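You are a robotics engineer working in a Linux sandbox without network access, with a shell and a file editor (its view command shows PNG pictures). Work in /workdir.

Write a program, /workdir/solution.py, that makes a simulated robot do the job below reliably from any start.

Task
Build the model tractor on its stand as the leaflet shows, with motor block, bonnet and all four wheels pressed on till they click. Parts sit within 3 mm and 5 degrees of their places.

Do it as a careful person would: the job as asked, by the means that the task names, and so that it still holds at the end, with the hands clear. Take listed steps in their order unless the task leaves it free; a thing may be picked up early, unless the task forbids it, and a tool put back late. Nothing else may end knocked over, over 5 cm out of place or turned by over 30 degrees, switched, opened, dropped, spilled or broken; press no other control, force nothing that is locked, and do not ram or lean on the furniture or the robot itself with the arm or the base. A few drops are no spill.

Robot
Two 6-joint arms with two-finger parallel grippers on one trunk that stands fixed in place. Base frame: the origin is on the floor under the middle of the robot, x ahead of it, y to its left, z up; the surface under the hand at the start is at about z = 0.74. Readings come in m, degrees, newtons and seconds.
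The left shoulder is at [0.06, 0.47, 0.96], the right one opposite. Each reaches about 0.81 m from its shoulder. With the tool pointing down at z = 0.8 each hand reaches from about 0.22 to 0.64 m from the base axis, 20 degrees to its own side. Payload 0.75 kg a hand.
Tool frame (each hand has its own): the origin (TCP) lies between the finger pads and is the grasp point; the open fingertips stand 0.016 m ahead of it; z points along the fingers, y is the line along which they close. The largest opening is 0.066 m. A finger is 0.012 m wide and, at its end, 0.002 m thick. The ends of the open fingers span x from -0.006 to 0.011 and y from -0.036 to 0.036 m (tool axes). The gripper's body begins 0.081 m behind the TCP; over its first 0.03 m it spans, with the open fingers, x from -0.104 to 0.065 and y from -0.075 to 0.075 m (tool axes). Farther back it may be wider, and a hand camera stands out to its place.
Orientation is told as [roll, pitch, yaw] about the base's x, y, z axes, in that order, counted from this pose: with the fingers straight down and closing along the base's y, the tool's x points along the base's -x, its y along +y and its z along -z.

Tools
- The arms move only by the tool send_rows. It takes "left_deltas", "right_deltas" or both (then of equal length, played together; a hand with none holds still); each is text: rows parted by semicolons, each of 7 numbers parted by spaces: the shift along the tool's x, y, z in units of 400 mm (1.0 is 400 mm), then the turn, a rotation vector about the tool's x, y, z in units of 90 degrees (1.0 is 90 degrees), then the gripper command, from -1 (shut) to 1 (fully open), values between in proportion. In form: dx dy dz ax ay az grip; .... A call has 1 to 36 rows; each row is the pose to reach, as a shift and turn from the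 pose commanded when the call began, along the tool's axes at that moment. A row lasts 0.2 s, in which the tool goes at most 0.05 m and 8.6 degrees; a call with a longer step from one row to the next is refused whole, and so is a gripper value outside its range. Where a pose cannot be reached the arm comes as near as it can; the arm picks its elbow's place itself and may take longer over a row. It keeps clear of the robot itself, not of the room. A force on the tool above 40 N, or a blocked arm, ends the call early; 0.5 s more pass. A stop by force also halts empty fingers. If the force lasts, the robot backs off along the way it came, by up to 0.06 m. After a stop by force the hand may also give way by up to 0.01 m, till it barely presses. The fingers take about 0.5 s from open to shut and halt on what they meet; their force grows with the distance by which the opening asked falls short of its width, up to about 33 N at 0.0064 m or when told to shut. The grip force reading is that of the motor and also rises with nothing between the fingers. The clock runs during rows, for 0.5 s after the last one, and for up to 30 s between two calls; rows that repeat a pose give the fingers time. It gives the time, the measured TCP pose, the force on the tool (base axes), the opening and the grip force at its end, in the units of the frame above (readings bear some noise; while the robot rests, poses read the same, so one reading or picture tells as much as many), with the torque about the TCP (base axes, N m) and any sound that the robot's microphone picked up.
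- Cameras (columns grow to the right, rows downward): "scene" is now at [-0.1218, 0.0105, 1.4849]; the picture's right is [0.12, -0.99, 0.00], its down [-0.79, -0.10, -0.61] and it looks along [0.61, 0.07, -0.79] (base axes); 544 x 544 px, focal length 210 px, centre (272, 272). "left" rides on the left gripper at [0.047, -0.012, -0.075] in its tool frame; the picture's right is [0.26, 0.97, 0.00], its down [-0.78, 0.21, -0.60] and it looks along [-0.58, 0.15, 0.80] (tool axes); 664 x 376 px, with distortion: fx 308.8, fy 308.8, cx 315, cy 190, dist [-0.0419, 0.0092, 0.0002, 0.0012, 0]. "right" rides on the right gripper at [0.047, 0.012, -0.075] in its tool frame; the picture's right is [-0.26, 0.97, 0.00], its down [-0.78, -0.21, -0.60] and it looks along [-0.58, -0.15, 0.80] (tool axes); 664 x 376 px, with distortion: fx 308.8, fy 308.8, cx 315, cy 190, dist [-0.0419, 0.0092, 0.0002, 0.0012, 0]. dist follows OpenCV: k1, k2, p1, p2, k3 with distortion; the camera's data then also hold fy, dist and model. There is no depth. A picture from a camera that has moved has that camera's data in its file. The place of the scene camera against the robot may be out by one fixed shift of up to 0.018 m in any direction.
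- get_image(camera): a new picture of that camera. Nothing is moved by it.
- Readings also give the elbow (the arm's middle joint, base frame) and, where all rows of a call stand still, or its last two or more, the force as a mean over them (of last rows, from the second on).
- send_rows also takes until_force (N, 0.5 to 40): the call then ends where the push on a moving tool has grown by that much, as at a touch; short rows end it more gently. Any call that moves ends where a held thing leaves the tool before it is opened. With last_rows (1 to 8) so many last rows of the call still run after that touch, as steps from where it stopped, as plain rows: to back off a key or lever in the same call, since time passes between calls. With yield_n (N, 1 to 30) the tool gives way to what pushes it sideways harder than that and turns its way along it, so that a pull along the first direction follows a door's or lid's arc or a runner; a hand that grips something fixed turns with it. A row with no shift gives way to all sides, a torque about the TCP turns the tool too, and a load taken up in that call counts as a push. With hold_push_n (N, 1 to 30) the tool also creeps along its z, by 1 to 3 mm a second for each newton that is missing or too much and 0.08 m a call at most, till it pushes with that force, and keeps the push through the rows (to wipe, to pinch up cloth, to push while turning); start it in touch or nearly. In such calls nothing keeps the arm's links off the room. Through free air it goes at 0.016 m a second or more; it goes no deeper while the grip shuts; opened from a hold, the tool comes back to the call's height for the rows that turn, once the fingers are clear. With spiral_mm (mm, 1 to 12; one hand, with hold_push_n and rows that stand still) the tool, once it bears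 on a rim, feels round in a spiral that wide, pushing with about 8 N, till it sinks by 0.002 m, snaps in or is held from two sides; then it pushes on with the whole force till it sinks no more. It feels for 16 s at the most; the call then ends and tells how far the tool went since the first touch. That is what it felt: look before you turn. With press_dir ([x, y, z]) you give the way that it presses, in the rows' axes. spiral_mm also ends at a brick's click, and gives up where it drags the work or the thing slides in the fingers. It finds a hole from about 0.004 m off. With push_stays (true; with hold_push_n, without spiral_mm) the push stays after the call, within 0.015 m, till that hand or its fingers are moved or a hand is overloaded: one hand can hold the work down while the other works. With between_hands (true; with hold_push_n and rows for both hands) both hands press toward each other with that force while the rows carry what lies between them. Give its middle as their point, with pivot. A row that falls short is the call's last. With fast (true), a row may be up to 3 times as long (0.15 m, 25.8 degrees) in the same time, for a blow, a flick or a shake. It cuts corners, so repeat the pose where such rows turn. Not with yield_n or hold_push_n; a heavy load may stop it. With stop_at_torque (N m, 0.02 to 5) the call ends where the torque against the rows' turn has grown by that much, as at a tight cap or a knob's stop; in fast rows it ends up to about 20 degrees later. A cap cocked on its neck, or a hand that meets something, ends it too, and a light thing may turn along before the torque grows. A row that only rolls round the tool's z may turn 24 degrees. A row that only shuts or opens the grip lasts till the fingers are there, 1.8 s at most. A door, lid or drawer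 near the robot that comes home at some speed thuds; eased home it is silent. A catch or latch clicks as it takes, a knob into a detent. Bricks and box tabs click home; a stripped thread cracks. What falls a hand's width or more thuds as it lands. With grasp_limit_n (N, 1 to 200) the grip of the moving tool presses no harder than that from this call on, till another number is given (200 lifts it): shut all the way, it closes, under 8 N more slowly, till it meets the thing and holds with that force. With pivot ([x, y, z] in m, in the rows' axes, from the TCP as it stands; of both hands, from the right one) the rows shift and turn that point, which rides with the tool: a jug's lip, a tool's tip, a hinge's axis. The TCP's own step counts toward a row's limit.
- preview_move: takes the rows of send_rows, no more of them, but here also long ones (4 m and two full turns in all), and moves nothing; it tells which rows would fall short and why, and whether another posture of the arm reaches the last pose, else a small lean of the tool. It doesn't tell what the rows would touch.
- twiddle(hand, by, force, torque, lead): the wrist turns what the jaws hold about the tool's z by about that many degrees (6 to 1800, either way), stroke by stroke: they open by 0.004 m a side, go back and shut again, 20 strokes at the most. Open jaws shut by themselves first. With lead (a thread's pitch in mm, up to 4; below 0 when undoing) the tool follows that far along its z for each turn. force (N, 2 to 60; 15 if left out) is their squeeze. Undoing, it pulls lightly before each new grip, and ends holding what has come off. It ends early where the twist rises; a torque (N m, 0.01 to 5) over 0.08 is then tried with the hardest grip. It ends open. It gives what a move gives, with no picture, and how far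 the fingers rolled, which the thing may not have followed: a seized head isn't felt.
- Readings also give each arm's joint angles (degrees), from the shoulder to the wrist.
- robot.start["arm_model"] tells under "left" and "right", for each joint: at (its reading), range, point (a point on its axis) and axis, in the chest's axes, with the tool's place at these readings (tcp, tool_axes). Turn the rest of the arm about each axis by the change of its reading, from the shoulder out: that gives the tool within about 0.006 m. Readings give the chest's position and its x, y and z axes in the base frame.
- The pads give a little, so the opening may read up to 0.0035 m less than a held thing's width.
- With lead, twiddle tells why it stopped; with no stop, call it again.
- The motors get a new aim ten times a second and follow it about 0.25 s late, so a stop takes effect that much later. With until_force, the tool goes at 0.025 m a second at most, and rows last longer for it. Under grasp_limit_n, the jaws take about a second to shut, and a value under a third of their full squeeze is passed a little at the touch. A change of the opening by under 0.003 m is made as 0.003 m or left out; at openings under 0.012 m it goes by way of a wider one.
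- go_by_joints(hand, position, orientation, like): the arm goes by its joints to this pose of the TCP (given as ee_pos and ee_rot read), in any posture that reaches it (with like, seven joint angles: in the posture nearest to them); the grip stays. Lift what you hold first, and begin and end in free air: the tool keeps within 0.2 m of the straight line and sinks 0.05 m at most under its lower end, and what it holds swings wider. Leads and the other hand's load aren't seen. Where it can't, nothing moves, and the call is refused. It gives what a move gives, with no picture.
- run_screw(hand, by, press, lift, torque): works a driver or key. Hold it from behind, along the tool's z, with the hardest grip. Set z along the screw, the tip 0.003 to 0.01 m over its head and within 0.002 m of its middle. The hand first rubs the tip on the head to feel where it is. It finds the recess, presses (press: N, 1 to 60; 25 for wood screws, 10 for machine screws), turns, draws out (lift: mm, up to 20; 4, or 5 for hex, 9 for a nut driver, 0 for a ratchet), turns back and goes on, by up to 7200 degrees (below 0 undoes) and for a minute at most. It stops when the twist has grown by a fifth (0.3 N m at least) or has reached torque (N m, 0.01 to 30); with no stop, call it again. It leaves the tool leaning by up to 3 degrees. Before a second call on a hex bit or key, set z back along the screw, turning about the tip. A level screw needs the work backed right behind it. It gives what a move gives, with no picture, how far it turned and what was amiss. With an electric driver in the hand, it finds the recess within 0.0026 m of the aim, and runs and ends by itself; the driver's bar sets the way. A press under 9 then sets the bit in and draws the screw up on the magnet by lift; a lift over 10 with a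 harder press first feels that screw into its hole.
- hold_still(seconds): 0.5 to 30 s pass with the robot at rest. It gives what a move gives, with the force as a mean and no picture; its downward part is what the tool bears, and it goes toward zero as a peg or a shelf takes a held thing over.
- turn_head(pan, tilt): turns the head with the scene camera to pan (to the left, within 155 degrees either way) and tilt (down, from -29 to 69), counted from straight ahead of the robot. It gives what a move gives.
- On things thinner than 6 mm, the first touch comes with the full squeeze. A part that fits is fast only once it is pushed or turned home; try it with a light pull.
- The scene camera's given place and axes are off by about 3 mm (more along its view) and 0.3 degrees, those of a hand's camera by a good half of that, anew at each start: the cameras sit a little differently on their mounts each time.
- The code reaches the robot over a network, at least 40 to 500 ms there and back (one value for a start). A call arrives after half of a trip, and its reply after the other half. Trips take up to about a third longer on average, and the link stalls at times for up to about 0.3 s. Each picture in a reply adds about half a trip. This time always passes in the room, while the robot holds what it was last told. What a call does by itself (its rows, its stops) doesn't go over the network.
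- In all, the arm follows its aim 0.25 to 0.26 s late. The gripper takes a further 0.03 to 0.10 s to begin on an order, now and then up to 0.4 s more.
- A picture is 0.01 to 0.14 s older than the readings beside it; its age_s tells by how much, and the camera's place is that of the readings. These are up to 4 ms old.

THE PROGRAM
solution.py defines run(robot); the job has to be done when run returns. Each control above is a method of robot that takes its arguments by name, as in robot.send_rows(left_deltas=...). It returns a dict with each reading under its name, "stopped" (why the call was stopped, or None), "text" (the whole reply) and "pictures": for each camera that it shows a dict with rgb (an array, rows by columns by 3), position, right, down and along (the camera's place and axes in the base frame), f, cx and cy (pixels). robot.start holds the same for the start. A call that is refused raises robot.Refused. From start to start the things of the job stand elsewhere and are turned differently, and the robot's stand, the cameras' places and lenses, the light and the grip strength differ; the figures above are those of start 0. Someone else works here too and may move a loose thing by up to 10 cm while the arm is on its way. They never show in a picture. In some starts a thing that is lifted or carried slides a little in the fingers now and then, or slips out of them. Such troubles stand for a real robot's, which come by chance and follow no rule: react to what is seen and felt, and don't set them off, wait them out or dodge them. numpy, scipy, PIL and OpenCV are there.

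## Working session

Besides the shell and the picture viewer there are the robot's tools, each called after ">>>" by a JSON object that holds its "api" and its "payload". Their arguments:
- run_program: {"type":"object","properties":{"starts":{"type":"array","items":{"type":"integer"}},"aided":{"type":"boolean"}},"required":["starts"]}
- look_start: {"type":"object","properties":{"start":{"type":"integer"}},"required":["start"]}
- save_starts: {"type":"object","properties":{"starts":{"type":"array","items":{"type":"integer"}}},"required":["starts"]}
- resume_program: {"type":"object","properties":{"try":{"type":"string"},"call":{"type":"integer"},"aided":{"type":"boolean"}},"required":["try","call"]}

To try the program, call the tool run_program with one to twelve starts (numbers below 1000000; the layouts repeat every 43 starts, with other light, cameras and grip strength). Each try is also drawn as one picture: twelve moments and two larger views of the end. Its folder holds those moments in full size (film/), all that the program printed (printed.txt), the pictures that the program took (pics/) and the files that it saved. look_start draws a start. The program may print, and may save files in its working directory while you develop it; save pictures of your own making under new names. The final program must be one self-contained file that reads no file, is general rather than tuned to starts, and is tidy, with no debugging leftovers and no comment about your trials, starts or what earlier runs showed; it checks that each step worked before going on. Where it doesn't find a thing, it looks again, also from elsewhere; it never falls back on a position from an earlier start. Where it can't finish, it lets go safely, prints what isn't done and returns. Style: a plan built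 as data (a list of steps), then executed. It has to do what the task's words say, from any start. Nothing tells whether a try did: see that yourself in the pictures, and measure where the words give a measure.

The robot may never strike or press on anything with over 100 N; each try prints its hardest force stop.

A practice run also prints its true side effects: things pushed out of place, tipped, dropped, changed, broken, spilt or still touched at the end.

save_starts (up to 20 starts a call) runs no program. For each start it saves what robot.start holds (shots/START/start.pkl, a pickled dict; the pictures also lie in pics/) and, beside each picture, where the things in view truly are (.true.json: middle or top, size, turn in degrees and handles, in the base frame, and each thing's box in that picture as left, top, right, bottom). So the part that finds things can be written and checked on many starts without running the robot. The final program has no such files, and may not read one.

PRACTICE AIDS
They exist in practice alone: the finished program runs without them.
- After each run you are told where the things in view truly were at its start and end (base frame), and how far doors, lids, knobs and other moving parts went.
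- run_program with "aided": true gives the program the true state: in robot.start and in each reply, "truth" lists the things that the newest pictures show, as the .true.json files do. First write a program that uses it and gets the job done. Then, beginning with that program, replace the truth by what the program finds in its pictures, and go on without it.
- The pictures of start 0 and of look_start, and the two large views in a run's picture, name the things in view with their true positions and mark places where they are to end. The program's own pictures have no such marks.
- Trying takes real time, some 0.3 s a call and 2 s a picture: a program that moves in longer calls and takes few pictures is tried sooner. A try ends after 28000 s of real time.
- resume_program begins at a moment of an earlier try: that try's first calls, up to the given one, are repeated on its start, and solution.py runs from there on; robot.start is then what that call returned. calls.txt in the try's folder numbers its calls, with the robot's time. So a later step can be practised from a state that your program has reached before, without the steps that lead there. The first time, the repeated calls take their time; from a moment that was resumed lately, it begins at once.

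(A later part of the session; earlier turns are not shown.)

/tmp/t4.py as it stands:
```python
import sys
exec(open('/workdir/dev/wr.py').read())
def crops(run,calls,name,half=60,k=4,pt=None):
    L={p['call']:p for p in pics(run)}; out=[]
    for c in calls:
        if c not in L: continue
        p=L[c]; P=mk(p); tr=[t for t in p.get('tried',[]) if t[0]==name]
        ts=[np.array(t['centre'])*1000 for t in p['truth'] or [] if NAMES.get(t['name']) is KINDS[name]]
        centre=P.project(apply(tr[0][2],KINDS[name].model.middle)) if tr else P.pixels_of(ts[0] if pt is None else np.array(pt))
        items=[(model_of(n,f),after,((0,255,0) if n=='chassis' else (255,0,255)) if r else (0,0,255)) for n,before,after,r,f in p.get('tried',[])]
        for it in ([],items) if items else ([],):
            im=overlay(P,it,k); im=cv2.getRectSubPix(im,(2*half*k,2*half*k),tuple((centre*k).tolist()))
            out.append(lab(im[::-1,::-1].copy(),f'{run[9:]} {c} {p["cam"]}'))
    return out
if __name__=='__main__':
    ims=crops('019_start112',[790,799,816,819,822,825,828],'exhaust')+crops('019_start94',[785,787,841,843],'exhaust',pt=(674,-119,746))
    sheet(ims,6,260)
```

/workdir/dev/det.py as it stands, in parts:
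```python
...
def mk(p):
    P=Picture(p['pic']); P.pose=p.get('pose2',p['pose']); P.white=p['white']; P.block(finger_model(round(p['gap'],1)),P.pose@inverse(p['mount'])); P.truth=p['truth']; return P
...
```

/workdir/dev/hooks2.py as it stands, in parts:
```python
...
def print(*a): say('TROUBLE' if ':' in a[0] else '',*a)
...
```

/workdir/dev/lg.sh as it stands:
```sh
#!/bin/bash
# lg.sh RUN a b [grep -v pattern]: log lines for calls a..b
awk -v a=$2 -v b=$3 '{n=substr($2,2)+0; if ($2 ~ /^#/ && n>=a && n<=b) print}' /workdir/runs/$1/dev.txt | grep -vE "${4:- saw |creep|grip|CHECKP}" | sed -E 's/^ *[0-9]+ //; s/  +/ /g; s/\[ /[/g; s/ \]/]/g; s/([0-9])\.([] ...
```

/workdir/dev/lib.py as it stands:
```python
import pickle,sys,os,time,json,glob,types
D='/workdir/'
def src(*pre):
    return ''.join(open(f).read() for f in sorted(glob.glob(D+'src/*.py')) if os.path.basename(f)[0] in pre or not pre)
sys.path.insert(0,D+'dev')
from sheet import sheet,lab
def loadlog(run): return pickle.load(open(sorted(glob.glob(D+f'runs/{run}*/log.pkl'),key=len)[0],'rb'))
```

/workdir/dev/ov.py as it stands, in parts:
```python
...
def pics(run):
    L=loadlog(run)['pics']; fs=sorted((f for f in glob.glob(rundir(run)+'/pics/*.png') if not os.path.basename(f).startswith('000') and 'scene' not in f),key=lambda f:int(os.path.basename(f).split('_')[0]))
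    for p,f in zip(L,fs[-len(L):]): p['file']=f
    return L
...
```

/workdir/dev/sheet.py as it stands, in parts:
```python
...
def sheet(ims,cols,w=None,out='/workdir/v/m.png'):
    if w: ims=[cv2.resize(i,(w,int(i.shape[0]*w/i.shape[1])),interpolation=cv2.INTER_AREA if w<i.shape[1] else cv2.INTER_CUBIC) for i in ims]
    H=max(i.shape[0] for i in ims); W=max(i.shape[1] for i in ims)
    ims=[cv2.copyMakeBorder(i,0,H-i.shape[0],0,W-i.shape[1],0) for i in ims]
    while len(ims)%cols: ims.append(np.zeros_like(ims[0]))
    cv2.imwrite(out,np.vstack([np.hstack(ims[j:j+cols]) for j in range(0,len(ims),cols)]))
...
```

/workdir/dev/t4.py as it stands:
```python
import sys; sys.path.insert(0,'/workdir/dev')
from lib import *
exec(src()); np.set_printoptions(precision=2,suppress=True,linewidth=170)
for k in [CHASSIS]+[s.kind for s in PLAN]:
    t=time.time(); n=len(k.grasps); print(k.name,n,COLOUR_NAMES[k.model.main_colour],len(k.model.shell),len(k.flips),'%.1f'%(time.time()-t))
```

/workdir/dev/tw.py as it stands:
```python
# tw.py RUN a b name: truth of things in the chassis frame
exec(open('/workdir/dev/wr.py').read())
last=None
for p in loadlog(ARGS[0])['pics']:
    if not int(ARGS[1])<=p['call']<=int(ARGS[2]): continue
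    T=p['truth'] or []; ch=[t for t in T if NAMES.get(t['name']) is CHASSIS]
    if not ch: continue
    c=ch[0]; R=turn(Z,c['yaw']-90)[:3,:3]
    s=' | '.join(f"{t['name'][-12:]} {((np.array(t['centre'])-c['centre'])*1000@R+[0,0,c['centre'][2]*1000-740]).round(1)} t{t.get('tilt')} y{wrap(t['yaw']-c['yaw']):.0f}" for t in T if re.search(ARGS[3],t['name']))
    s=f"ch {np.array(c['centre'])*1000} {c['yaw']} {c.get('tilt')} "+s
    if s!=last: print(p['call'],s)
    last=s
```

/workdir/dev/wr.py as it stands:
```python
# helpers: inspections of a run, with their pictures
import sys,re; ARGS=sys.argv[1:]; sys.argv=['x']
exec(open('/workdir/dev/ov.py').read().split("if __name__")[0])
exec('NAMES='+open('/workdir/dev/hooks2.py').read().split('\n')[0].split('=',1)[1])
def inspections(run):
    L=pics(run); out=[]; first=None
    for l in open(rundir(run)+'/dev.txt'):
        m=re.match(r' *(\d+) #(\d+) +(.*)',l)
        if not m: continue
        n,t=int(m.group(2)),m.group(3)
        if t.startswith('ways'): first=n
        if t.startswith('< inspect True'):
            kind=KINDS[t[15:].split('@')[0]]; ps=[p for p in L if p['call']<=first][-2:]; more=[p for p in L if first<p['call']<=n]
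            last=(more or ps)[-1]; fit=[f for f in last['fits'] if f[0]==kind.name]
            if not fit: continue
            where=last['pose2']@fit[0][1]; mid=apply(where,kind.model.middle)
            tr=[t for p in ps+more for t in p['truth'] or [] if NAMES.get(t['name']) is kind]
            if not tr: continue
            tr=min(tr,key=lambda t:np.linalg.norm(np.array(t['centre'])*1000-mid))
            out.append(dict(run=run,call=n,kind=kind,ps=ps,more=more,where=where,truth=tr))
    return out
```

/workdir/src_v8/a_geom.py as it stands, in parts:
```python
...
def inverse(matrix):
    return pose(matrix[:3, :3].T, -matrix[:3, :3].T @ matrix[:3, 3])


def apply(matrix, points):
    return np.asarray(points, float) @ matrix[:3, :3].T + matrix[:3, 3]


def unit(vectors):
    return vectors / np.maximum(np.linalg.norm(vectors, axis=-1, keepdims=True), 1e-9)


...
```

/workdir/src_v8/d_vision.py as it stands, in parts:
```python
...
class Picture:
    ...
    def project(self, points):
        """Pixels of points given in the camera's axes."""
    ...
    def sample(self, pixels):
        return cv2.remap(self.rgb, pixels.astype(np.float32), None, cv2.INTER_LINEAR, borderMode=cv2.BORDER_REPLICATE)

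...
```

```bash
cd /workdir; python3 dev/tw.py 019_start91 585 700 'seat|mudg' | awk 'NR%2==0' | head -40; python3 dev/en.py 019 | head -30
```

```text
594 ch [366. -14. 784.] -89.0 0 tractor seat [-60.   0.  97.] t0 y1 | mudguard [ -36.2 -297.4   26. ] t0 y0 | mudguard [-161.8  129.8   45. ] t38 y-1
601 ch [366. -14. 784.] -89.0 0 tractor seat [-68.9   5.2 102. ] t31 y0 | mudguard [ -36.2 -297.4   26. ] t0 y0 | mudguard [-68.4  37.2 124. ] t8 y-1
623 ch [366. -14. 784.] -89.0 0 tractor seat [-60.9   9.1 100. ] t33 y0 | mudguard [ -36.2 -297.4   26. ] t0 y0 | mudguard [-47.5  27.8 125. ] t2 y1
643 ch [366. -14. 784.] -89.0 0 tractor seat [-60.7  15.1  97. ] t53 y1 | mudguard [ -36.2 -297.4   26. ] t0 y0 | mudguard [-55.4  33.  125. ] t9 y0
663 ch [366. -14. 784.] -89.0 0 tractor seat [-72.7  16.3  96. ] t65 y-17 | mudguard [ -36.2 -297.4   26. ] t0 y0 | mudguard [-30.1 281.6  51. ] t7 y-122
100 motor b#130L (-1,-0,1) | grille#161L (-1,-0,0) | dash#187L (-1,0,6) | bonnet#288L (-1,-0,8)~(-1,-0,2) | rear wh#321L (1,-1,15) | rear wh#361R (-1,0,10) | front w#451L (1,2,10)X (0,2,15)~(-7,-2,14)X (0,1,10)X (-0,0,10) | front w#548L (-0,-1,8)X | front w#587R (-1,-0,8)~(-5,4,8)X (-3,0,9) | ballast#691L (-0,1,2) | seat#742L (-1,0,4) | mudguar#788L (0,1,12)~(-0,1,1) | mudguar#818R (-2,1,13)X (0,0,2) | roll ba#861R (-0,0,4) | steerin#888R (0,1,8) | air cle#915R (-0,-2,8)~(-1,1,-1) | exhaust#946R (-0,3,9)
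106 
108 motor b#136L (-0,0,4) | grille#164L (1,0,2) | dash#190L (-2,-0,8)~(-8,-1,8)X (-1,-2,8)X (1,0,2) | rear wh#330R (0,1,14) | rear wh#371L (-0,0,10) | front w#438R (-1,0,4) | front w#472L (-1,0,6) | ballast#535L (0,-1,7) | seat#562L (0,4,8) | mudguar#592L (0,4,8)X (0,4,8)X (0,4,8)X (-1,4,32)X NOSIT | seat#661R (-1,-0,7) | mudguar#688L (-2,-1,9)~(-0,1,1) | mudguar#719R (-0,-1,5)~(-0,0,-0) | roll ba#747R (3,2,8)~(-2,-1,-2) | steerin#784R (-3,-3,1) | air cle#811R (-0,-1,3) NOSIT | air cle#847R (5,-0,-6) slide_onX 8.3  0.1 -12.3 (-0,-0,1) NOSIT
112 motor b#107L (1,2,9)X (0,-1,4) | grille#149L (-2,-2,8) | dash#183L (1,-0,-0) | bonnet#213R (-1,2,10) | rear wh#249L (-2,-3,16) | rear wh#292R (-0,-0,10) | front w#414R (-0,0,4) | front w#448L (1,4,10)X (1,1,4) | ballast#565R (-1,1,6) | seat#592L (1,1,6)X (-2,0,5) | mudguar#631L (-0,-1,3) | mudguar#657R | roll ba#681R (-2,-0,-1) | steerin#707R (1,-2,9)X (0,2,8)X (4,2,8) | air cle#761R (0,0,-1) | exhaust#787R (1,-0,9) slide_onX 5.7 -5.3 1.7 (-2,-2,5) NOSIT
119 motor b#132R (0,1,11)~(2,-1,3) | grille#188R (2,0,5) | dash#236R (1,0,3) | bonnet#266R (0,-1,11) | rear wh#296R (0,-0,15)~(-0,-1,5) | rear wh#338L (0,-0,12) | front w#400R (0,-1,8)~(-0,0,2) | front w#439L (0,-1,6) | ballast#553R (-0,-0,6) | seat#601R (0,0,5) | mudguar#628R (1,1,1) | mudguar#654L (-0,2,-0) | roll ba#681R (-2,-1,1) | steerin#707R (-1,-2,6) | air cle#737R (-0,0,6) | exhaust#765R (-0,0,4)
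121 motor b#127L (-2,-1,8) | grille#160L (0,0,2) | dash#211L (0,-0,1) | bonnet#241R (1,-1,12) | rear wh#272R (-0,-1,12) | rear wh#311L (0,-0,15) | front w#371R (0,0,5) | front w#405L (-0,1,8)~(5,7,1)X (1,-0,6) | ballast#481L (-0,-0,7)~(1,0,-1) | seat#570L (-2,-0,8)~(0,1,-0) | mudguar#601R (2,-0,8) | mudguar#629L (4,4,12)X (-0,2,8)~(-0,0,-0) | roll ba#676R (2,-1,3) | steerin#702R (2,-2,0) | air cle#729R (2,2,8) | exhaust#759R (1,0,2)
123 motor b#133L (1,-0,4) | grille#165L (1,-0,3) | dash#191L (2,-0,0) | bonnet#221R (-1,-1,12)~(3,-1,4) | rear wh#252R (0,-0,16)~(3,1,8) slide_onX0.7 1.1 6.5 (1,0,9) | rear wh#320L (0,-0,12) | front w#379R (-0,-0,5) | front w#414L (-0,0,5) | ballast#479L (-0,-1,1) | seat#525L (1,-1,4) | mudguar#552R (1,1,3) | mudguar#689R (-1,-0,2) | roll ba#716R (1,1,7)~(-0,-1,-1) | steerin#745R (2,0,3) | air cle#771R (1,0,0) | exhaust#798R (-1,-1,3)
86 
91 motor b#112L (-1,0,7) | grille#186L (0,-1,7)~(-2,0,-1) | dash#239L (-0,-1,3) | bonnet#290R (-0,-1,11)~(-1,8,11)X (-1,-1,11)~(2,-2,2) | rear wh#336R (-0,-1,12) | rear wh#376L (1,0,9) | front w#436R (-0,-0,6) | front w#471L (0,-0,4) | ballast#540L (-1,-1,3) | seat#566L (2,0,6) | mudguar#594R (2,0,6)X (-2,1,13)~(7,3,11)X (-3,3,12)X (-6,4,8)X NOSIT | mudguar#753R (-4,4,9)X (-3,5,8)X (-3,3,9)X (-3,4,8)X
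93 
94 motor b#154L (-0,1,4) | grille#203L (0,1,3) | dash#229L (2,-0,6) | bonnet#285R (1,-0,10) | rear wh#318R (0,1,11) | rear wh#357L (-0,-0,11) | front w#422R (1,0,4) | front w#456L (1,-0,9)~(-2,-6,8)X (-0,-0,5) | ballast#572L (-0,-0,5) | seat#600L (0,1,6) | mudguar#629R (1,-0,1) | mudguar#657L | roll ba#684R (-2,2,7) | steerin#715R (2,-2,5) | air cle#750R (2,-3,7)~(1,-1,-1)
98 motor b#129L (-1,1,5) | grille#162L (-1,0,1) | dash#188L (-0,-0,4) | bonnet#312R | rear wh#332L (-1,-0,11) | rear wh#364R (-1,-0,15) | front w#431R (-1,-0,15)X (-1,-0,15)X (3,-8,9) NOSIT | front w#487L (-0,-2,4) | front w#525L (-25,-8,5)X (-25,-8,5)X (1,-1,7) | ballast#613L (0,-0,1) | seat#639L (-1,1,3) | mudguar#685L (0,1,15)~(-12,-1,10)X (-1,-1,8)~(-5,-0,7)X | mudguar#737R (-0,-1,0) | mudguar#767L (0,1,8)~(1,-0,4) | roll ba#798R (0,2,4) | steerin#825R (2,2,0) | air cle#851R (-5,-3,-6) slide_onX -7.4 -3.7 -14.6 (-2,1,-2) NOSIT
{'motor block': [10, 9, 9], 'grille': [9, 8, 9], 'dash': [11, 10, 9], 'bonnet': [8, 4, 7], 'rear wheel': [19, 17, 19], 'front wheel': [31, 26, 19], 'ballast': [9, 8, 9], 'seat': [11, 10, 10], 'mudguard': [30, 22, 14], 'roll bar': [8, 6, 8], 'steering wheel': [10, 10, 8], 'air cleaner': [11, 9, 11], 'exhaust': [6, 6, 6]}
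```

```bash
cd /workdir; export OMP_NUM_THREADS=1; dev/lg.sh 019_start91 586 601 'CHECKP' 200; python3 dev/ov.py 019_start91 '[588,594,596,601,603,605]' 3 520; sed -n '/^def mudguard/,/^$/p;/^def seat/,/^$/p' src/c1_models.py; sed -n '/^def fingers/,/^def hand/p;/^def hand/,/^$/p' src/c1_models.py
```

```text
#586 ways 5857/0.54
#586 saw r mudguard 0.54 173 [0.1 0.1 0.1] [0.4 0.2 0]
#586 < inspect True mudguard@[532 -141 755] tilt36 yaw180 TRUE[-3 -1 0] tilt37 yaw-180
#586 < pick Hold(100 right w18 tcp[535 -163 774] z[0.01 0.59 -0.81] x[-1 0 -0] inpart z[-0 -0 -1] y[0 -1 -0] p[-3 16 46])
#588 saw r mudguard 0.52 187 [1 -1.1 -0.4] [0.4 -0.2 -0.1]
#589 creep [1.5 -1 -0.6] 0.4
#590 creep [-0.2 -0.8 1.2] 0.2
#592 grip 0 gap 16.0 32.6
#592 < pick mudguard@[531 -139 755] tilt36 yaw-180
#594 saw r mudguard 0.55 167 [-0.8 -0.2 -0.5] [0.2 -0.2 0.3]
#594 FITTING mudguard right z [0 0 -1] x [-1 -0 -0]
#596 saw r mudguard 0.43 160 [0.2 -0.7 0.8] [-3 -0.1 0.3]
#596 saw r chassis 0.35 367 [-0.9 1.5 0.1] [0.2 0.1 -0.1]
#596 f.watch True [0 -3.3 34.7] r[-3.3 0.2 0.2] F [-2 -2 3] 
#597 creep [3.8 -2 6.1] 0.9
#598 creep [6.8 -4.2 10.4] 1.2
#599 creep [9 -3.4 14.3] 1.6
#599 f.land False [-9.7 3.3 26.6] r[-0.8 1.2 -0.6] F [7 6 19] 
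#599 f.engage False [-9.7 3.3 26.6] r[-0.8 1.2 -0.6] F [7 6 19] 
#601 saw r mudguard 0.46 170 [1.8 0.4 1.4] [2.3 -8.7 -0.8]
#601 saw r chassis 0.28 328 [1.3 0.1 -0.1] [0 -0.2 0.1]
#601 f.watch True [-6.1 4.1 27.7] r[1.4 -7.4 -1.5] F [-6 -6 1] 
def seat():
    back = slab(-2.5, 2.5, 13.8, 0, 17.0, 'brown', 1.9).at(shift(-12.3, 0, 18.0) @ turn(Y, -2.6))
    return [slab(-11.4, 11.4, 7.9, 0, 12.5, 'black', 0.8), slab(-13.1, 13.2, 15.0, 12.5, 18.6, 'brown', 2.5), back]

def mudguard():
    outer, inner = ([(r * np.sin(t), r * np.cos(t) - 13.8) for t in np.radians(np.linspace(-35.5, 35.5, 9))]
                    for r in (48.2, 46.6))
    roof = [prism([inner[i], outer[i], outer[i + 1], inner[i + 1]], 7.1, 24.6, 'teal') for i in range(8)]
    return [box(-13.9, 13.9, -7.1, 7.1, 0, 14.6, 'teal', 1), prism(inner + [(12.5, 0), (-12.5, 0)], 7.1, 8.9, 'teal'),
            lathe((0, 15.7, 34.4), Z, [(0, 1.9), (1.6, 1.9)], 'orange'), socket(8, 2.8), socket(-8, 2.8), *roof]

def fingers(gap):
    """Both fingers in the tool's axes."""
    tip, middle, root = ([(x0, inner, z), (x1, inner, z), (x1, outer, z), (x0, outer, z)] for z, x0, x1, inner, outer in
                         ((16.4, -2.0, 8.0, 0, 1.7), (-30, -18.5, 17.6, 4.5, 21.3), (-70, -33.0, 26.1, 8.3, 34.5)))
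    finger = [Solid(np.array([tip, middle]), 'black'), Solid(np.array([middle, root]), 'black'),
              lathe((15.2, 6, -53.2), Y, [(0, 13.3), (18.9, 13.3)], 'black', 16)]
    return [solid.at(np.diag([1, side, 1, 1]) @ shift(y=gap / 2)) for side in SIDES for solid in finger]


def hand(gap):
def hand(gap):
    """Fingers, rail, camera, motor housing and wrist."""
    return fingers(gap) + [slab(-36, 36, 78, -135, -70, 'black'), slab(25, 68, 28, -92, -60, 'black'),
                           slab(-108, -30, 35, -160, -81, 'black'), slab(-38, 38, 38, -240, -130, 'black')]
```

View /workdir/v/m.png

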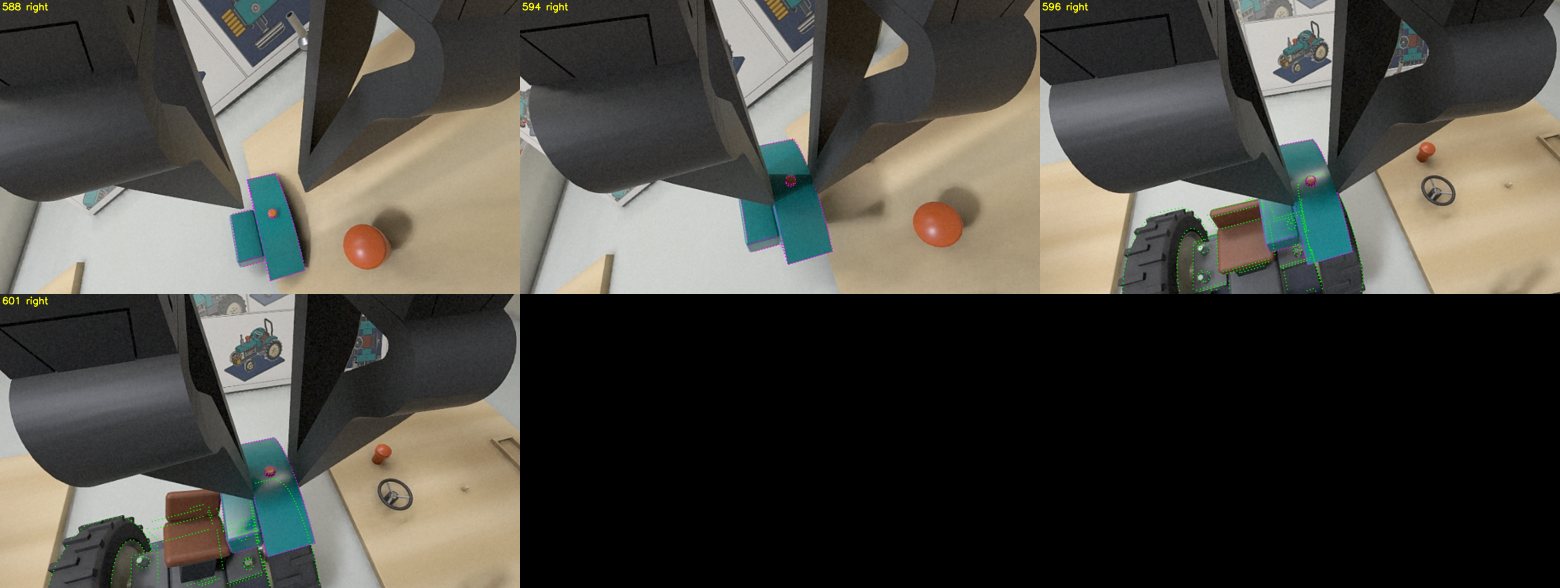

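```bash
cd /workdir; dev/lg.sh 019_start108 560 625 'CHECKP| saw |ways|grip|sightings' 170 | head -60;  python3 dev/tw.py 019_start108 560 660 'seat' | awk 'NR%3==0' | head
```

```text
#560 < pick seat@[425 254 766] tilt2 yaw-44
#562 FITTING seat left z [0.26 -0 -0.97] x [1 -0 0.3]
#564 f.watch True [-1.9 0.1 31.5] r[-0.3 -0.2 -0.3] F [-1 0 2] 
#565 creep [1 0.9 0.6] 0.3
#566 creep [0.5 2.1 -0.9] 0.2
#567 creep [-1.6 1.5 -3.1] 0.8
#569 f.push 5 [0 4.1 8.5] r[0.7 0.4 0.3] F [0 0 3] 
#570 creep [0.5 -4.9 7] 1.3
#571 creep [-0.5 -3.4 2.7] 0.9
#573 f.push 5 [0.9 -0.1 3.9] r[-0.3 -0.3 0.2] F [-2 4 3] 
#573 f.land True [0.9 -0.1 3.9] r[-0.3 -0.3 0.2] F [-2 4 3] 
#573 f.engage True [0.9 -0.1 3.9] r[-0.3 -0.3 0.2] F [-2 4 3] 
#574 f.push 4 0.0 [1 0.1 0.7] r[-0.5 -0.4 0.3] F [-4 6 2] 
#576 f.watch True [-0.7 -0.2 0.5] r[-0.5 -0.2 0.5] F [1 -2 4] 
#576 f.slide_on True [-0.7 -0.2 0.5] r[-0.5 -0.2 0.5] F [1 -2 4] 
#579 < sits True seat@[430 -1 838] tilt3 yaw-180 TRUE[1 -3 -1] tilt0 yaw-180
#579 ===== 14 fit the left mudguard
#584 < inspect True mudguard@[323 148 767] tilt1 yaw-178 TRUE[3 1 -1] tilt0 yaw-179
#584 < pick Hold(35 left w28 tcp[323 159 776] z[0.01 -0.25 -0.97] x[-0 1 -0.2] inpart z[-0 0.3 -1] y[-1 -0 -0] p[0 -2 27])
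#587 creep [-0.9 1.7 -0.8] 0.4
#588 creep [1.5 -1 0.6] 0.2
#590 < pick mudguard@[323 149 767] tilt1 yaw-178
#592 FITTING mudguard left z [0 -0.24 -0.97] x [0 1 -0.2]
#594 f.watch True [-1.4 -1.9 35.3] r[-0.7 0.5 -0.2] F [-9 11 4] 
#595 creep [1 -7.1 6] 1.8
#596 creep [0 -9.3 11.3] 2.5
#597 creep [-0.1 -10.5 17.1] 2.8
#597 f.land False [-0.1 11 29.1] r[2.4 1.2 -0.7] F [6 -10 15] 
#597 f.engage False [-0.1 11 29.1] r[2.4 1.2 -0.7] F [6 -10 15] 
#599 f.watch True [0.1 10.5 29.1] r[3.6 1.5 -0.9] F [3 -4 6] 
#603 f.witness True [0.8 11.6 29.2] r[3.9 1.4 -0.9] F [-1 2 3] 
#604 creep [-2.2 -6.2 5.7] 1.4
#605 creep [-3.6 -9.2 10] 1.9
#606 creep [-1.1 -8.4 16] 1.8
#606 f.land False [0.9 8.7 28] r[1.6 0.8 -0.2] F [6 -8 16] 
#606 f.engage False [0.9 8.7 28] r[1.6 0.8 -0.2] F [6 -8 16] 
#608 f.watch True [-0.8 8.8 28.7] r[5 1 -0.2] F [0 -2 8] 
#611 f.witness True [-0.6 9.5 28.9] r[5.4 0.9 -0.4] F [-0 -1 8] 
#612 creep [-6.3 -7.2 2.7] 1.3
#613 creep [-2.8 -4.8 9.7] 0.9
#614 creep [0 -4.6 17] 1.3
#614 f.land False [-0.2 4.8 29] r[1 0.8 -0.3] F [4 -5 6] 
#614 f.engage False [-0.2 4.8 29] r[1 0.8 -0.3] F [4 -5 6] 
#616 f.watch True [0.6 1.2 25.5] r[0.4 0.5 -0.4] F [2 -4 -3] 
#619 f.witness True [0.3 2.6 28.3] r[1 0.7 -0.5] F [3 -3 -3] 
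#620 creep [-0.9 -1.5 1] 0.5
#621 creep [-4.8 -3.9 -2] 0.6
#622 creep [-4.9 -3.8 5.3] 0.7
#624 f.push 5 [-1.1 3.6 31.8] r[1.1 0.7 -0.2] F [-8 10 -3] 
#625 creep [-2.4 -2.3 2.6] 0.4
576 ch [370.  -3. 784.] -90.0 0 tractor seat [-62.   1.  98.] t3 y0
599 ch [370.  -3. 784.] -90.0 0 tractor seat [-61.   9.  99.] t29 y-1
610 ch [370.  -3. 784.] -90.0 0 tractor seat [-64.  16.  98.] t55 y-7
```

```bash
cd /workdir; dev/lg.sh 019_start112 318 400 'CHECKP| saw |ways|grip|sightings|creep' 170 | head -50;  python3 dev/tw.py 019_start112 318 400 'rear' | cut -c1-150| head
```

```text
#326 together [-0.5 -2.7 6.8] F[8 -2 -3] [-2 0.2 0.6] F[-7 -0 1] clicks 2
#327 together [-2.4 -2.6 7.3] F[13 -1 -4] [-2.1 0.3 0.7] F[-11 -4 2] clicks 2
#328 together [-2.4 -2.5 9] F[16 -1 -4] [-1.8 0.4 0.7] F[-16 -5 2] clicks 2
#329 >> heard: snap
#329 together [-2.4 -4 10.1] F[20 -1 -3] [-1.9 0.4 0.8] F[-17 -3 2] clicks 3
#330 >> stopped in row 6 (right hand): the arm was blocked (hand on something outside); the commanded pose is now the measured one
#330 together [-3.2 -3.5 11.4] F[0 -0 0] [-1.1 -0.2 -0.3] F[0 1 -0] clicks 3
#338 < refind_chassis
#338 TROUBLE press the rear wheels home: not both wheels have clicked
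#342 < refind_chassis
#342 bearings ('left', 26, 16, array([0.7, -0.4, -0.6])) ('right', 36, 16, array([-0.2, 0.4, -0.9]))
#342 bearings ('left', 26, 16, array([0.7, -0.4, -0.6])) ('right', 36, 16, array([-0.2, 0.4, -0.9]))
#357 together [3 -2.9 6.1] F[2 2 -1] [-1.7 -0.7 -0.8] F[-9 -5 2] clicks 3
#358 together [2.3 -3 5.4] F[12 -3 -3] [-2 -0.6 -0.6] F[-13 -9 2] clicks 3
#359 together [1.5 -2.8 5.6] F[22 -5 -4] [-2.5 -0.3 -0.3] F[-13 -4 3] clicks 3
#360 together [1 -2.9 5.4] F[24 -4 -3] [-2.6 -0.2 -0.6] F[-15 5 2] clicks 3
#361 >> stopped in row 6 (right hand): the arm was blocked (hand on something outside); the commanded pose is now the measured one
#361 together [-0.4 -2.8 5.2] F[0 1 -1] [-2.8 -0.9 -1.5] F[0 1 0] clicks 3
#369 < refind_chassis
#369 TROUBLE press the rear wheels home: not both wheels have clicked
#373 < refind_chassis
#373 bearings ('left', 26, 16, array([0.7, -0.4, -0.6])) ('right', 36, 16, array([-0.2, 0.4, -0.9]))
#373 bearings ('left', 26, 16, array([0.7, -0.4, -0.6])) ('right', 36, 16, array([-0.2, 0.4, -0.9]))
#388 together [0 -2.4 3.9] F[17 -6 -5] [-1.5 -0.8 -0.6] F[-8 -3 2] clicks 3
#389 together [-1 -2.7 4.2] F[10 -1 -4] [-0.6 -0.6 -0.6] F[-14 -9 2] clicks 3
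#390 together [-0.6 -2.5 5.2] F[19 -3 -4] [-1.5 -0.2 0.1] F[-13 -3 1] clicks 3
#391 together [-1.3 -2.7 8] F[19 -1 -2] [-1.5 -0.1 0.1] F[-16 -2 2] clicks 3
#392 >> heard: snap | stopped in row 6 (right hand): the arm was blocked (hand on something outside); the commanded pose is now the measured one
#392 together [-2.1 -2.6 7.5] F[0 1 -0] [-0.8 0.3 -0.2] F[-0 -1 0] clicks 4
#400 < refind_chassis
#400 ===== 9 fit the left front wheel
321 ch [387.  -8. 784.] 0.0 0 ractor wheel [-61.  50.  66.] t90 y90 | ractor wheel [-60. -50.  66.] t90 y90
338 ch [387.  -8. 784.] 0.0 0 ractor wheel [-61.  48.  66.] t90 y90 | ractor wheel [-60. -50.  66.] t90 y90
400 ch [387.  -8. 784.] 0.0 0 ractor wheel [-61.  48.  66.] t90 y90 | ractor wheel [-60. -48.  66.] t90 y90
```

```bash
cd /workdir; cp -r src src_v9; export OMP_NUM_THREADS=1; sed -n '/^def lathe/,/^$/p;/^def socket/,/^$/p;/^def peg/,/^$/p' src/*.py; cat dev/wr.py; cat > /tmp/t5.py <<'E'
exec(open('/tmp/t4.py').read().split("if __name__")[0])
ims=[]
for run in ('019_start119','019_start121','019_start123','019_start100','017_start67','017_start60'):
    cs=[p['call'] for p in pics(run) if any(t[0]=='exhaust' for t in p.get('tried',[]))]
    ims+=crops(run,cs[:1]+cs[2:3]+cs[3:4],'exhaust',half=55,k=4)
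sheet(ims[:30],6,260)
E
python3 /tmp/t5.py
```

```text
def lathe(foot, axis, profile, colour, sides=14):
    """A round body about an axis through foot; profile lists (height, radius)."""
    around = np.arange(sides) * 2 * np.pi / sides
    grow = 2 / (1 + np.cos(np.pi / sides))
    rings = [np.c_[grow * r * np.cos(around), grow * r * np.sin(around), np.full(sides, h)] for h, r in profile]
    thick = abs(profile[-1][0] - profile[0][0]) > 1.5
    return Solid(np.array(rings), colour, 0.0, thick).at(shift(*foot) @ swing(Z, unit(np.array(axis, float))))

def peg(x, y, z, radius=2.5, height=8.0, axis=Z):
    return lathe((x, y, z), axis, [(0, radius), (height - 2.5, radius), (height, radius * 0.55)], 'steel', 12)

def socket(x, y, radius=2.7):
    return spot((x, y, 0), -Z, radius, 'black', 10)

def socket_contrast(picture, kind, where):
    """By how much, in the logarithm of brightness, the sockets are darker than what is round them."""
    slips = np.array(list(itertools.product((-2, -1, 0, 1, 2), (-2, -1, 0, 1, 2), [0])))
    middles = slips[:, None] + np.array(kind.sockets)
    patches = middles[:, :, None, None] + np.vstack([0 * X, circle(4.6, 4)])[:, None] + circle(1.2, 8)
    rgb = picture.sample(picture.pixels_of(apply(where, patches.reshape(-1, 8, 3))))
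    middle, *around = np.log(np.median(rgb.mean(2), axis=1) + 10).reshape(patches.shape[:3]).T
    return (np.percentile(around, 10, axis=0) - middle).mean(0).max()

def socket_evidence(picture, kind, where):
    """Above zero if the face with the sockets, where it is turned to the camera, looks as it should: with dark spots,
    or in the ballast without the grooves that its other faces have."""
    facing = -unit(apply(inverse(where), picture.pose[:3, 3]))[2]
    if facing < 0.3 or not kind.sockets:
        return 0.0
    if kind is BALLAST:
        return min(1, 4 * facing - 1) * np.clip(6 * np.log(0.048 / (groove_contrast(picture, where) + 1e-4)), -2, 2)
    return min(1, 4 * facing - 1) * np.clip(socket_contrast(picture, kind, where) / 0.07 - 1, -1, 1)

# helpers: inspections of a run, with their pictures
import sys,re; ARGS=sys.argv[1:]; sys.argv=['x']
exec(open('/workdir/dev/ov.py').read().split("if __name__")[0])
exec('NAMES='+open('/workdir/dev/hooks2.py').read().split('\n')[0].split('=',1)[1])
def inspections(run):
    L=pics(run); out=[]; first=None
    for l in open(rundir(run)+'/dev.txt'):
        m=re.match(r' *(\d+) #(\d+) +(.*)',l)
        if not m: continue
        n,t=int(m.group(2)),m.group(3)
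        if t.startswith('ways'): first=n
        if t.startswith('< inspect True'):
            kind=KINDS[t[15:].split('@')[0]]; ps=[p for p in L if p['call']<=first][-2:]; more=[p for p in L if first<p['call']<=n]
            last=(more or ps)[-1]; fit=[f for f in last['fits'] if f[0]==kind.name]
            if not fit: continue
            where=last['pose2']@fit[0][1]; mid=apply(where,kind.model.middle)
            tr=[t for p in ps+more for t in p['truth'] or [] if NAMES.get(t['name']) is kind]
            if not tr: continue
            tr=min(tr,key=lambda t:np.linalg.norm(np.array(t['centre'])*1000-mid))
            out.append(dict(run=run,call=n,kind=kind,ps=ps,more=more,where=where,truth=tr))
    return out
```

View /workdir/v/m.png

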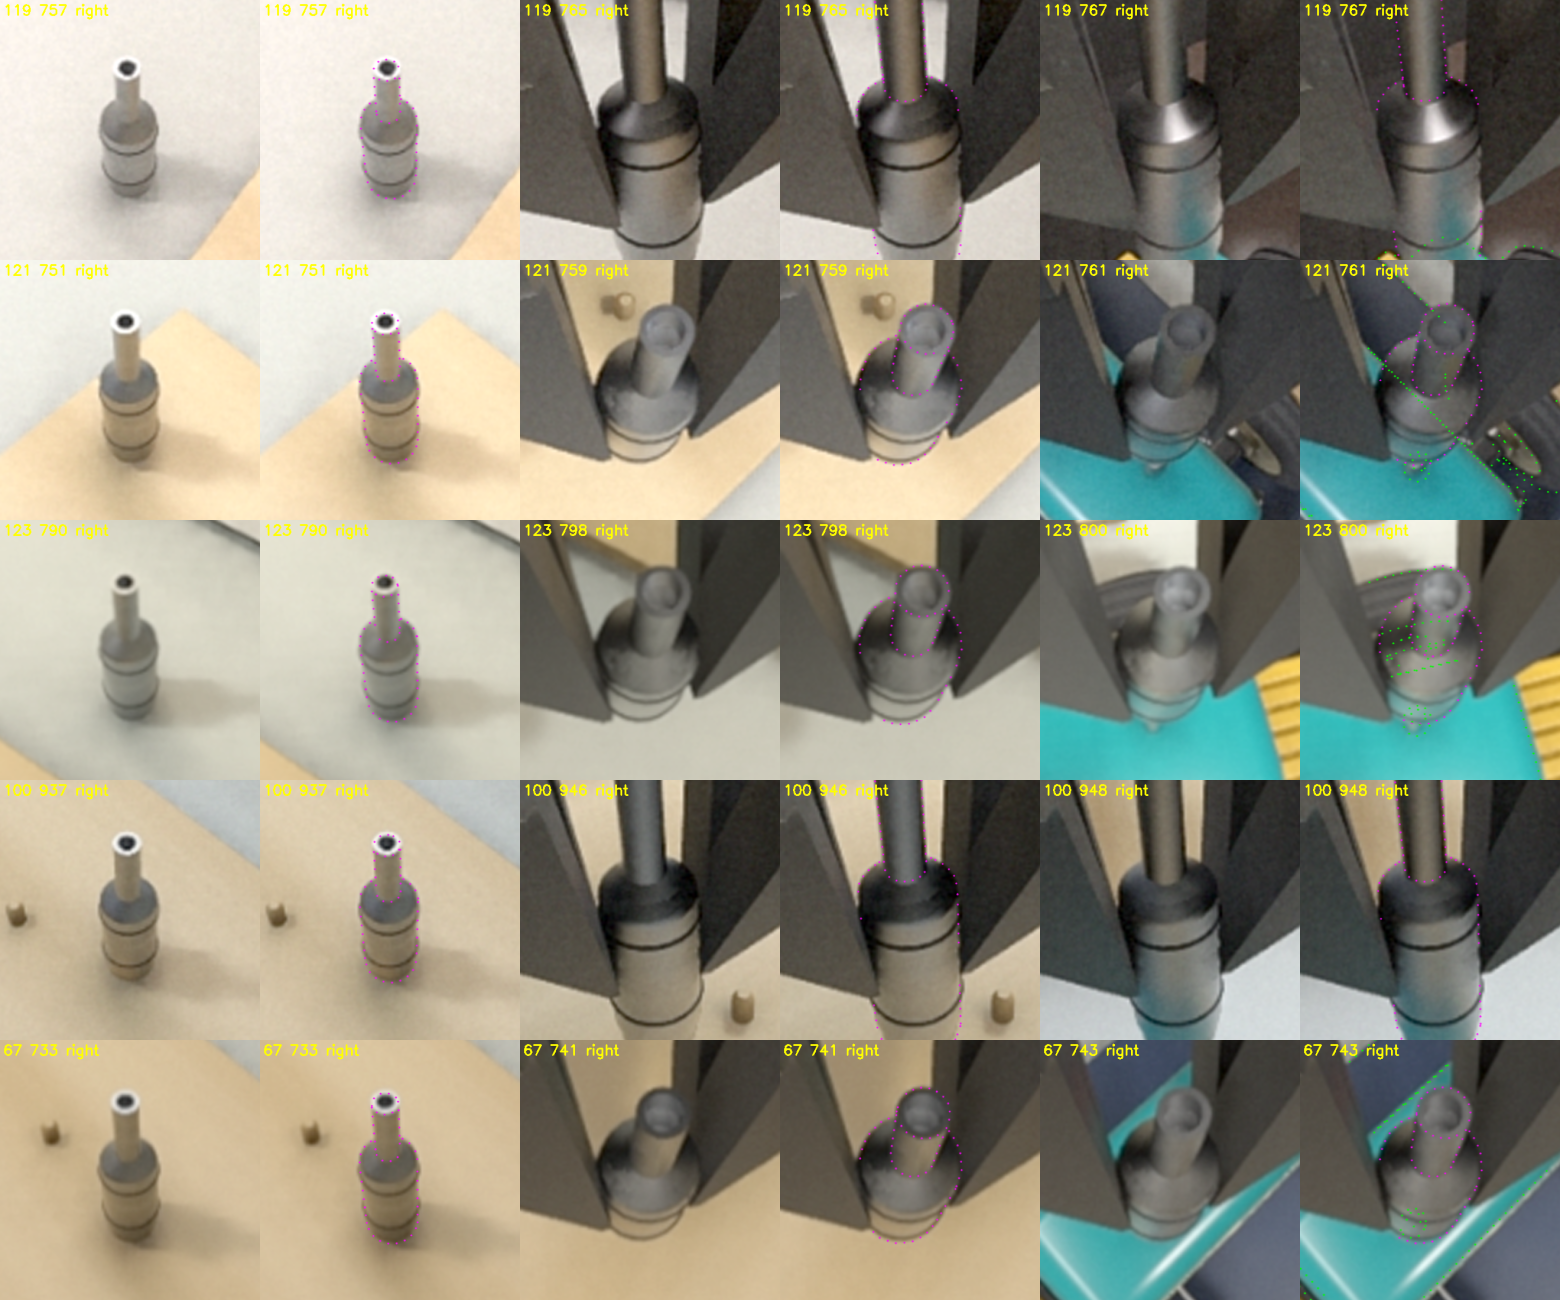

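```bash
cd /workdir; export OMP_NUM_THREADS=1; sed -n 1,169p src/b_solids.py | grep -v '^$' | head -150; cat > /tmp/t6.py <<'E'
exec(open('/tmp/t4.py').read().split("if __name__")[0])
ims=[]
for run,c in (('019_start119',765),('019_start100',946),('019_start119',757),('019_start121',751),('019_start100',937),('017_start67',733)):
    p={p['call']:p for p in pics(run)}[c]; P=mk(p); inc=[t for t in p['tried'] if t[0]=='exhaust'][0][2]
    eye=inverse(inc)[:3,3]; n=unit(eye*[1,1,0]); s=np.cross(Z,n)
    zs=np.arange(-3,32,0.1); az=np.radians(np.arange(-80,81,1.0))
    pts=zs[:,None,None]*Z+6.1*(np.cos(az)[:,None]*n+np.sin(az)[:,None]*s)[None]
    im=P.sample(P.project(apply(inc,pts))); prof=im[:,50:110].mean((1,2)); d=prof-np.convolve(prof,np.ones(25)/25,'same')
    print(run,c,[round(zs[(zs>a)&(zs<b)][d[(zs>a)&(zs<b)].argmin()],1) for a,b in((2,14),(18,26.5))])
E
python3 /tmp/t6.py
```

```text
# ---------------------------------------------------------------- solid models
@dataclass
class Solid:
    """A convex body lofted through rings of corners and grown by a radius."""
    rings: np.ndarray
    colour: str
    radius: float = 0.0
    creased: bool = True
    def at(self, matrix):
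        return Solid(apply(matrix, self.rings), self.colour, self.radius, self.creased)
def box(x0, x1, y0, y1, z0, z1, colour, radius=0.0):
    (x0, x1), (y0, y1), (z0, z1) = [(min(p) + radius, max(p) - radius) for p in ((x0, x1), (y0, y1), (z0, z1))]
    rings = [[(x0, y0, z), (x1, y0, z), (x1, y1, z), (x0, y1, z)] for z in (z0, z1)]
    return Solid(np.array(rings, float), colour, radius, min(x1 - x0, y1 - y0, z1 - z0) + 2 * radius > 1.5)
def lathe(foot, axis, profile, colour, sides=14):
    """A round body about an axis through foot; profile lists (height, radius)."""
    around = np.arange(sides) * 2 * np.pi / sides
    grow = 2 / (1 + np.cos(np.pi / sides))
    rings = [np.c_[grow * r * np.cos(around), grow * r * np.sin(around), np.full(sides, h)] for h, r in profile]
    thick = abs(profile[-1][0] - profile[0][0]) > 1.5
    return Solid(np.array(rings), colour, 0.0, thick).at(shift(*foot) @ swing(Z, unit(np.array(axis, float))))
def rod(start, end, radius, colour):
    step = np.subtract(end, start).astype(float)
    solid = lathe(start, step, [(0, radius), (np.linalg.norm(step), radius)], colour, 10)
    solid.creased = False
    return solid
def prism(outline, y0, y1, colour, radius=0.0):
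    """A convex outline in x and z, drawn out along y."""
    return Solid(np.array([[(x, y, z) for x, z in outline] for y in (y0, y1)], float), colour, radius)
def peg(x, y, z, radius=2.5, height=8.0, axis=Z):
    return lathe((x, y, z), axis, [(0, radius), (height - 2.5, radius), (height, radius * 0.55)], 'steel', 12)
def spot(place, axis, radius, colour, sides=14):
    return lathe(place, axis, [(0, radius), (0.15, radius)], colour, sides)
class Model:
    """Solids made ready for ray casting and for finding their visible edges."""
    def __init__(self, solids):
        self.solids = solids
        self.planes, ends, sides, owner, count = [], [], [], [], 0
        for index, solid in enumerate(solids):
            rings = solid.rings
            levels, n = rings.shape[:2]
            following = np.roll(rings, -1, 1)
            bands = np.cross(following[1:] - rings[:-1], rings[1:] - following[:-1]).reshape(-1, 3)
            caps = np.cross(rings[[0, -1]], following[[0, -1]]).sum(1)
            normals = unit(np.vstack([bands, caps]))
            middles = np.vstack([(rings[:-1] + following[:-1] + rings[1:] + following[1:]).reshape(-1, 3) / 4,
                                 rings[[0, -1]].mean(1)])
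            normals *= np.where(((middles - rings.mean((0, 1))) * normals).sum(1) < 0, -1, 1)[:, None]
            self.planes.append((normals, (normals * middles).sum(1) + solid.radius))
            corner = np.arange(levels * n).reshape(levels, n)
            face = np.vstack([np.full(n, len(bands)), corner[:-1], np.full(n, len(bands) + 1)])
            ends.append(count + np.c_[np.r_[corner.ravel(), corner[:-1].ravel()],
                                      np.r_[np.roll(corner, -1, 1).ravel(), corner[1:].ravel()]])
            sides.append(normals[np.c_[np.r_[face[:-1].ravel(), corner[:-1].ravel()],
                                       np.r_[face[1:].ravel(), np.roll(corner[:-1], 1, 1).ravel()]]])
            owner.append(np.full(len(ends[-1]), index))
            count += levels * n
        self.corners = np.vstack([s.rings.reshape(-1, 3) for s in solids])
        self.ends, self.sides, self.owner = np.vstack(ends), np.vstack(sides), np.concatenate(owner)
        self.radii = np.array([s.radius for s in solids])
        self.colours = np.array([COLOUR_NAMES.index(s.colour) for s in solids])
        self.creased = (np.array([s.creased for s in solids])[self.owner]
                        & ((self.sides[:, 0] * self.sides[:, 1]).sum(1) < 0.5))
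        self.middles = np.array([s.rings.mean((0, 1)) for s in solids])
        self.reaches = self.radii + [np.linalg.norm(s.rings - m, axis=2).max() for s, m in zip(solids, self.middles)]
        self.middle = (self.corners.min(0) + self.corners.max(0)) / 2
        self.reach = np.linalg.norm(self.corners - self.middle, axis=1).max()
        sharp = np.flatnonzero(self.creased)
        for side in (0, 1):
            beside = (self.corners[self.ends[sharp]].mean(1) - self.sides[sharp, 1 - side] * 0.3
                      + self.sides[sharp, side] * (0.2 + self.radii[self.owner[sharp], None]))
            self.creased[sharp[self.distance(beside) < 0]] = False
    def cast(self, eye, rays, skip=None):
        """Depth, solid and surface normal where each unit ray first meets the model."""
        depth, hit, normal = np.full(len(rays), np.inf), np.full(len(rays), -1), np.zeros((len(rays), 3))
        offsets = self.middles - eye
        near = offsets @ rays.T > np.sqrt(np.maximum((offsets ** 2).sum(1) - self.reaches ** 2, 0))[:, None]
        near[(offsets ** 2).sum(1) < self.reaches ** 2] = True
        if skip is not None:
            near[skip, np.arange(len(rays))] = False
        for index in np.flatnonzero(near.any(1)):
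            which = np.flatnonzero(near[index])
            normals, heights = self.planes[index]
            slope = normals @ rays[which].T + 1e-12
            reach = (heights - normals @ eye)[:, None] / slope
            entries = np.where(slope < 0, reach, -np.inf)
            enter = entries.max(0)
            nearer = (enter < np.where(slope > 0, reach, np.inf).min(0)) & (enter > 0) & (enter < depth[which])
            which = which[nearer]
            depth[which], hit[which], normal[which] = enter[nearer], index, normals[entries[:, nearer].argmax(0)]
        return depth, hit, normal
    def edges(self, eye, spacing):
        """Points on the outlines and creases seen from eye, spacing radians apart, hidden or not."""
        a, b = self.corners[self.ends[:, 0]], self.corners[self.ends[:, 1]]
        sight = (a + b) / 2 - eye
        distance = np.linalg.norm(sight, axis=1)
        facing = np.einsum('eij,ej->ei', self.sides, sight) / distance[:, None]
        outline = (facing[:, 0] < 0) != (facing[:, 1] < 0)
        usable = outline | (self.creased & (facing.max(1) < -0.15))
        length = np.linalg.norm(np.cross(b - a, sight), axis=1) / distance ** 2 * usable
        total = np.cumsum(length)
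        marks = np.arange(spacing / 2, total[-1], spacing)
        edge = np.searchsorted(total, marks)
        share = 1 - (total[edge] - marks) / length[edge]
        along = (b - a)[edge]
        points = a[edge] + along * share[:, None]
        bisector = unit(self.sides[edge].sum(1))
        across = unit(np.cross(along, points - eye))
        across *= np.where((across * bisector).sum(1) < 0, -1, 1)[:, None]
        points += np.where(outline[edge, None], across, bisector) * self.radii[self.owner[edge], None]
        return points, across, outline[edge], edge, share
    def distance(self, points):
        """For each point about how far it lies outside the model (below zero inside)."""
        gaps = np.linalg.norm(points[:, None] - self.middles, axis=2) - self.reaches
        result = np.full(len(points), 15.0)
        for index in np.flatnonzero((gaps < 15).any(0)):
            which = np.flatnonzero(gaps[:, index] < 15)
            normals, heights = self.planes[index]
            result[which] = np.minimum(result[which], (points[which] @ normals.T - heights).max(1))
        return result
    @cached_property
    def without_plate(self):
        return Model([solid for solid in self.solids if solid.colour != 'blue'])
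    @cached_property
    def main_colour(self):
        return np.bincount(self.colours, [ConvexHull(s.rings.reshape(-1, 3)).area for s in self.solids]).argmax()
    @cached_property
    def hull(self):
        ways = unit(np.array(list(itertools.product((-1, 0, 1), repeat=3)), float))
        return ConvexHull(np.vstack([(s.rings.reshape(-1, 1, 3) + ways * s.radius).reshape(-1, 3) for s in self.solids]))
    @cached_property
    def extremes(self):
        return self.hull.points[self.hull.vertices]
    @cached_property
    def shell(self):
        """Points all over the model's surface."""
        a, b = self.corners[self.ends[:, 0]], self.corners[self.ends[:, 1]]
        a, b = (end + unit(self.sides.sum(1)) * self.radii[self.owner, None] for end in (a, b))
        edges = np.vstack([np.linspace(p, q, 2 + int(np.linalg.norm(q - p) / 2.5)) for p, q in zip(a, b)])
        axes = [np.arange(low + 1, high, 4.0) for low, high in zip(edges.min(0), edges.max(0))]
        grid = np.array(np.meshgrid(*axes)).reshape(3, -1).T
        points = np.vstack([edges[self.distance(edges) > -0.5], grid[abs(self.distance(grid) + 2) < 2]])
        return points[np.unique(np.rint(points / 2), axis=0, return_index=True)[1]]
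019_start119 765 [np.float64(7.9), np.float64(23.4)]
019_start100 946 [np.float64(7.9), np.float64(23.2)]
019_start119 757 [np.float64(8.1), np.float64(23.7)]
019_start121 751 [np.float64(8.0), np.float64(23.5)]
019_start100 937 [np.float64(8.6), np.float64(23.6)]
017_start67 733 [np.float64(7.6), np.float64(23.5)]
```

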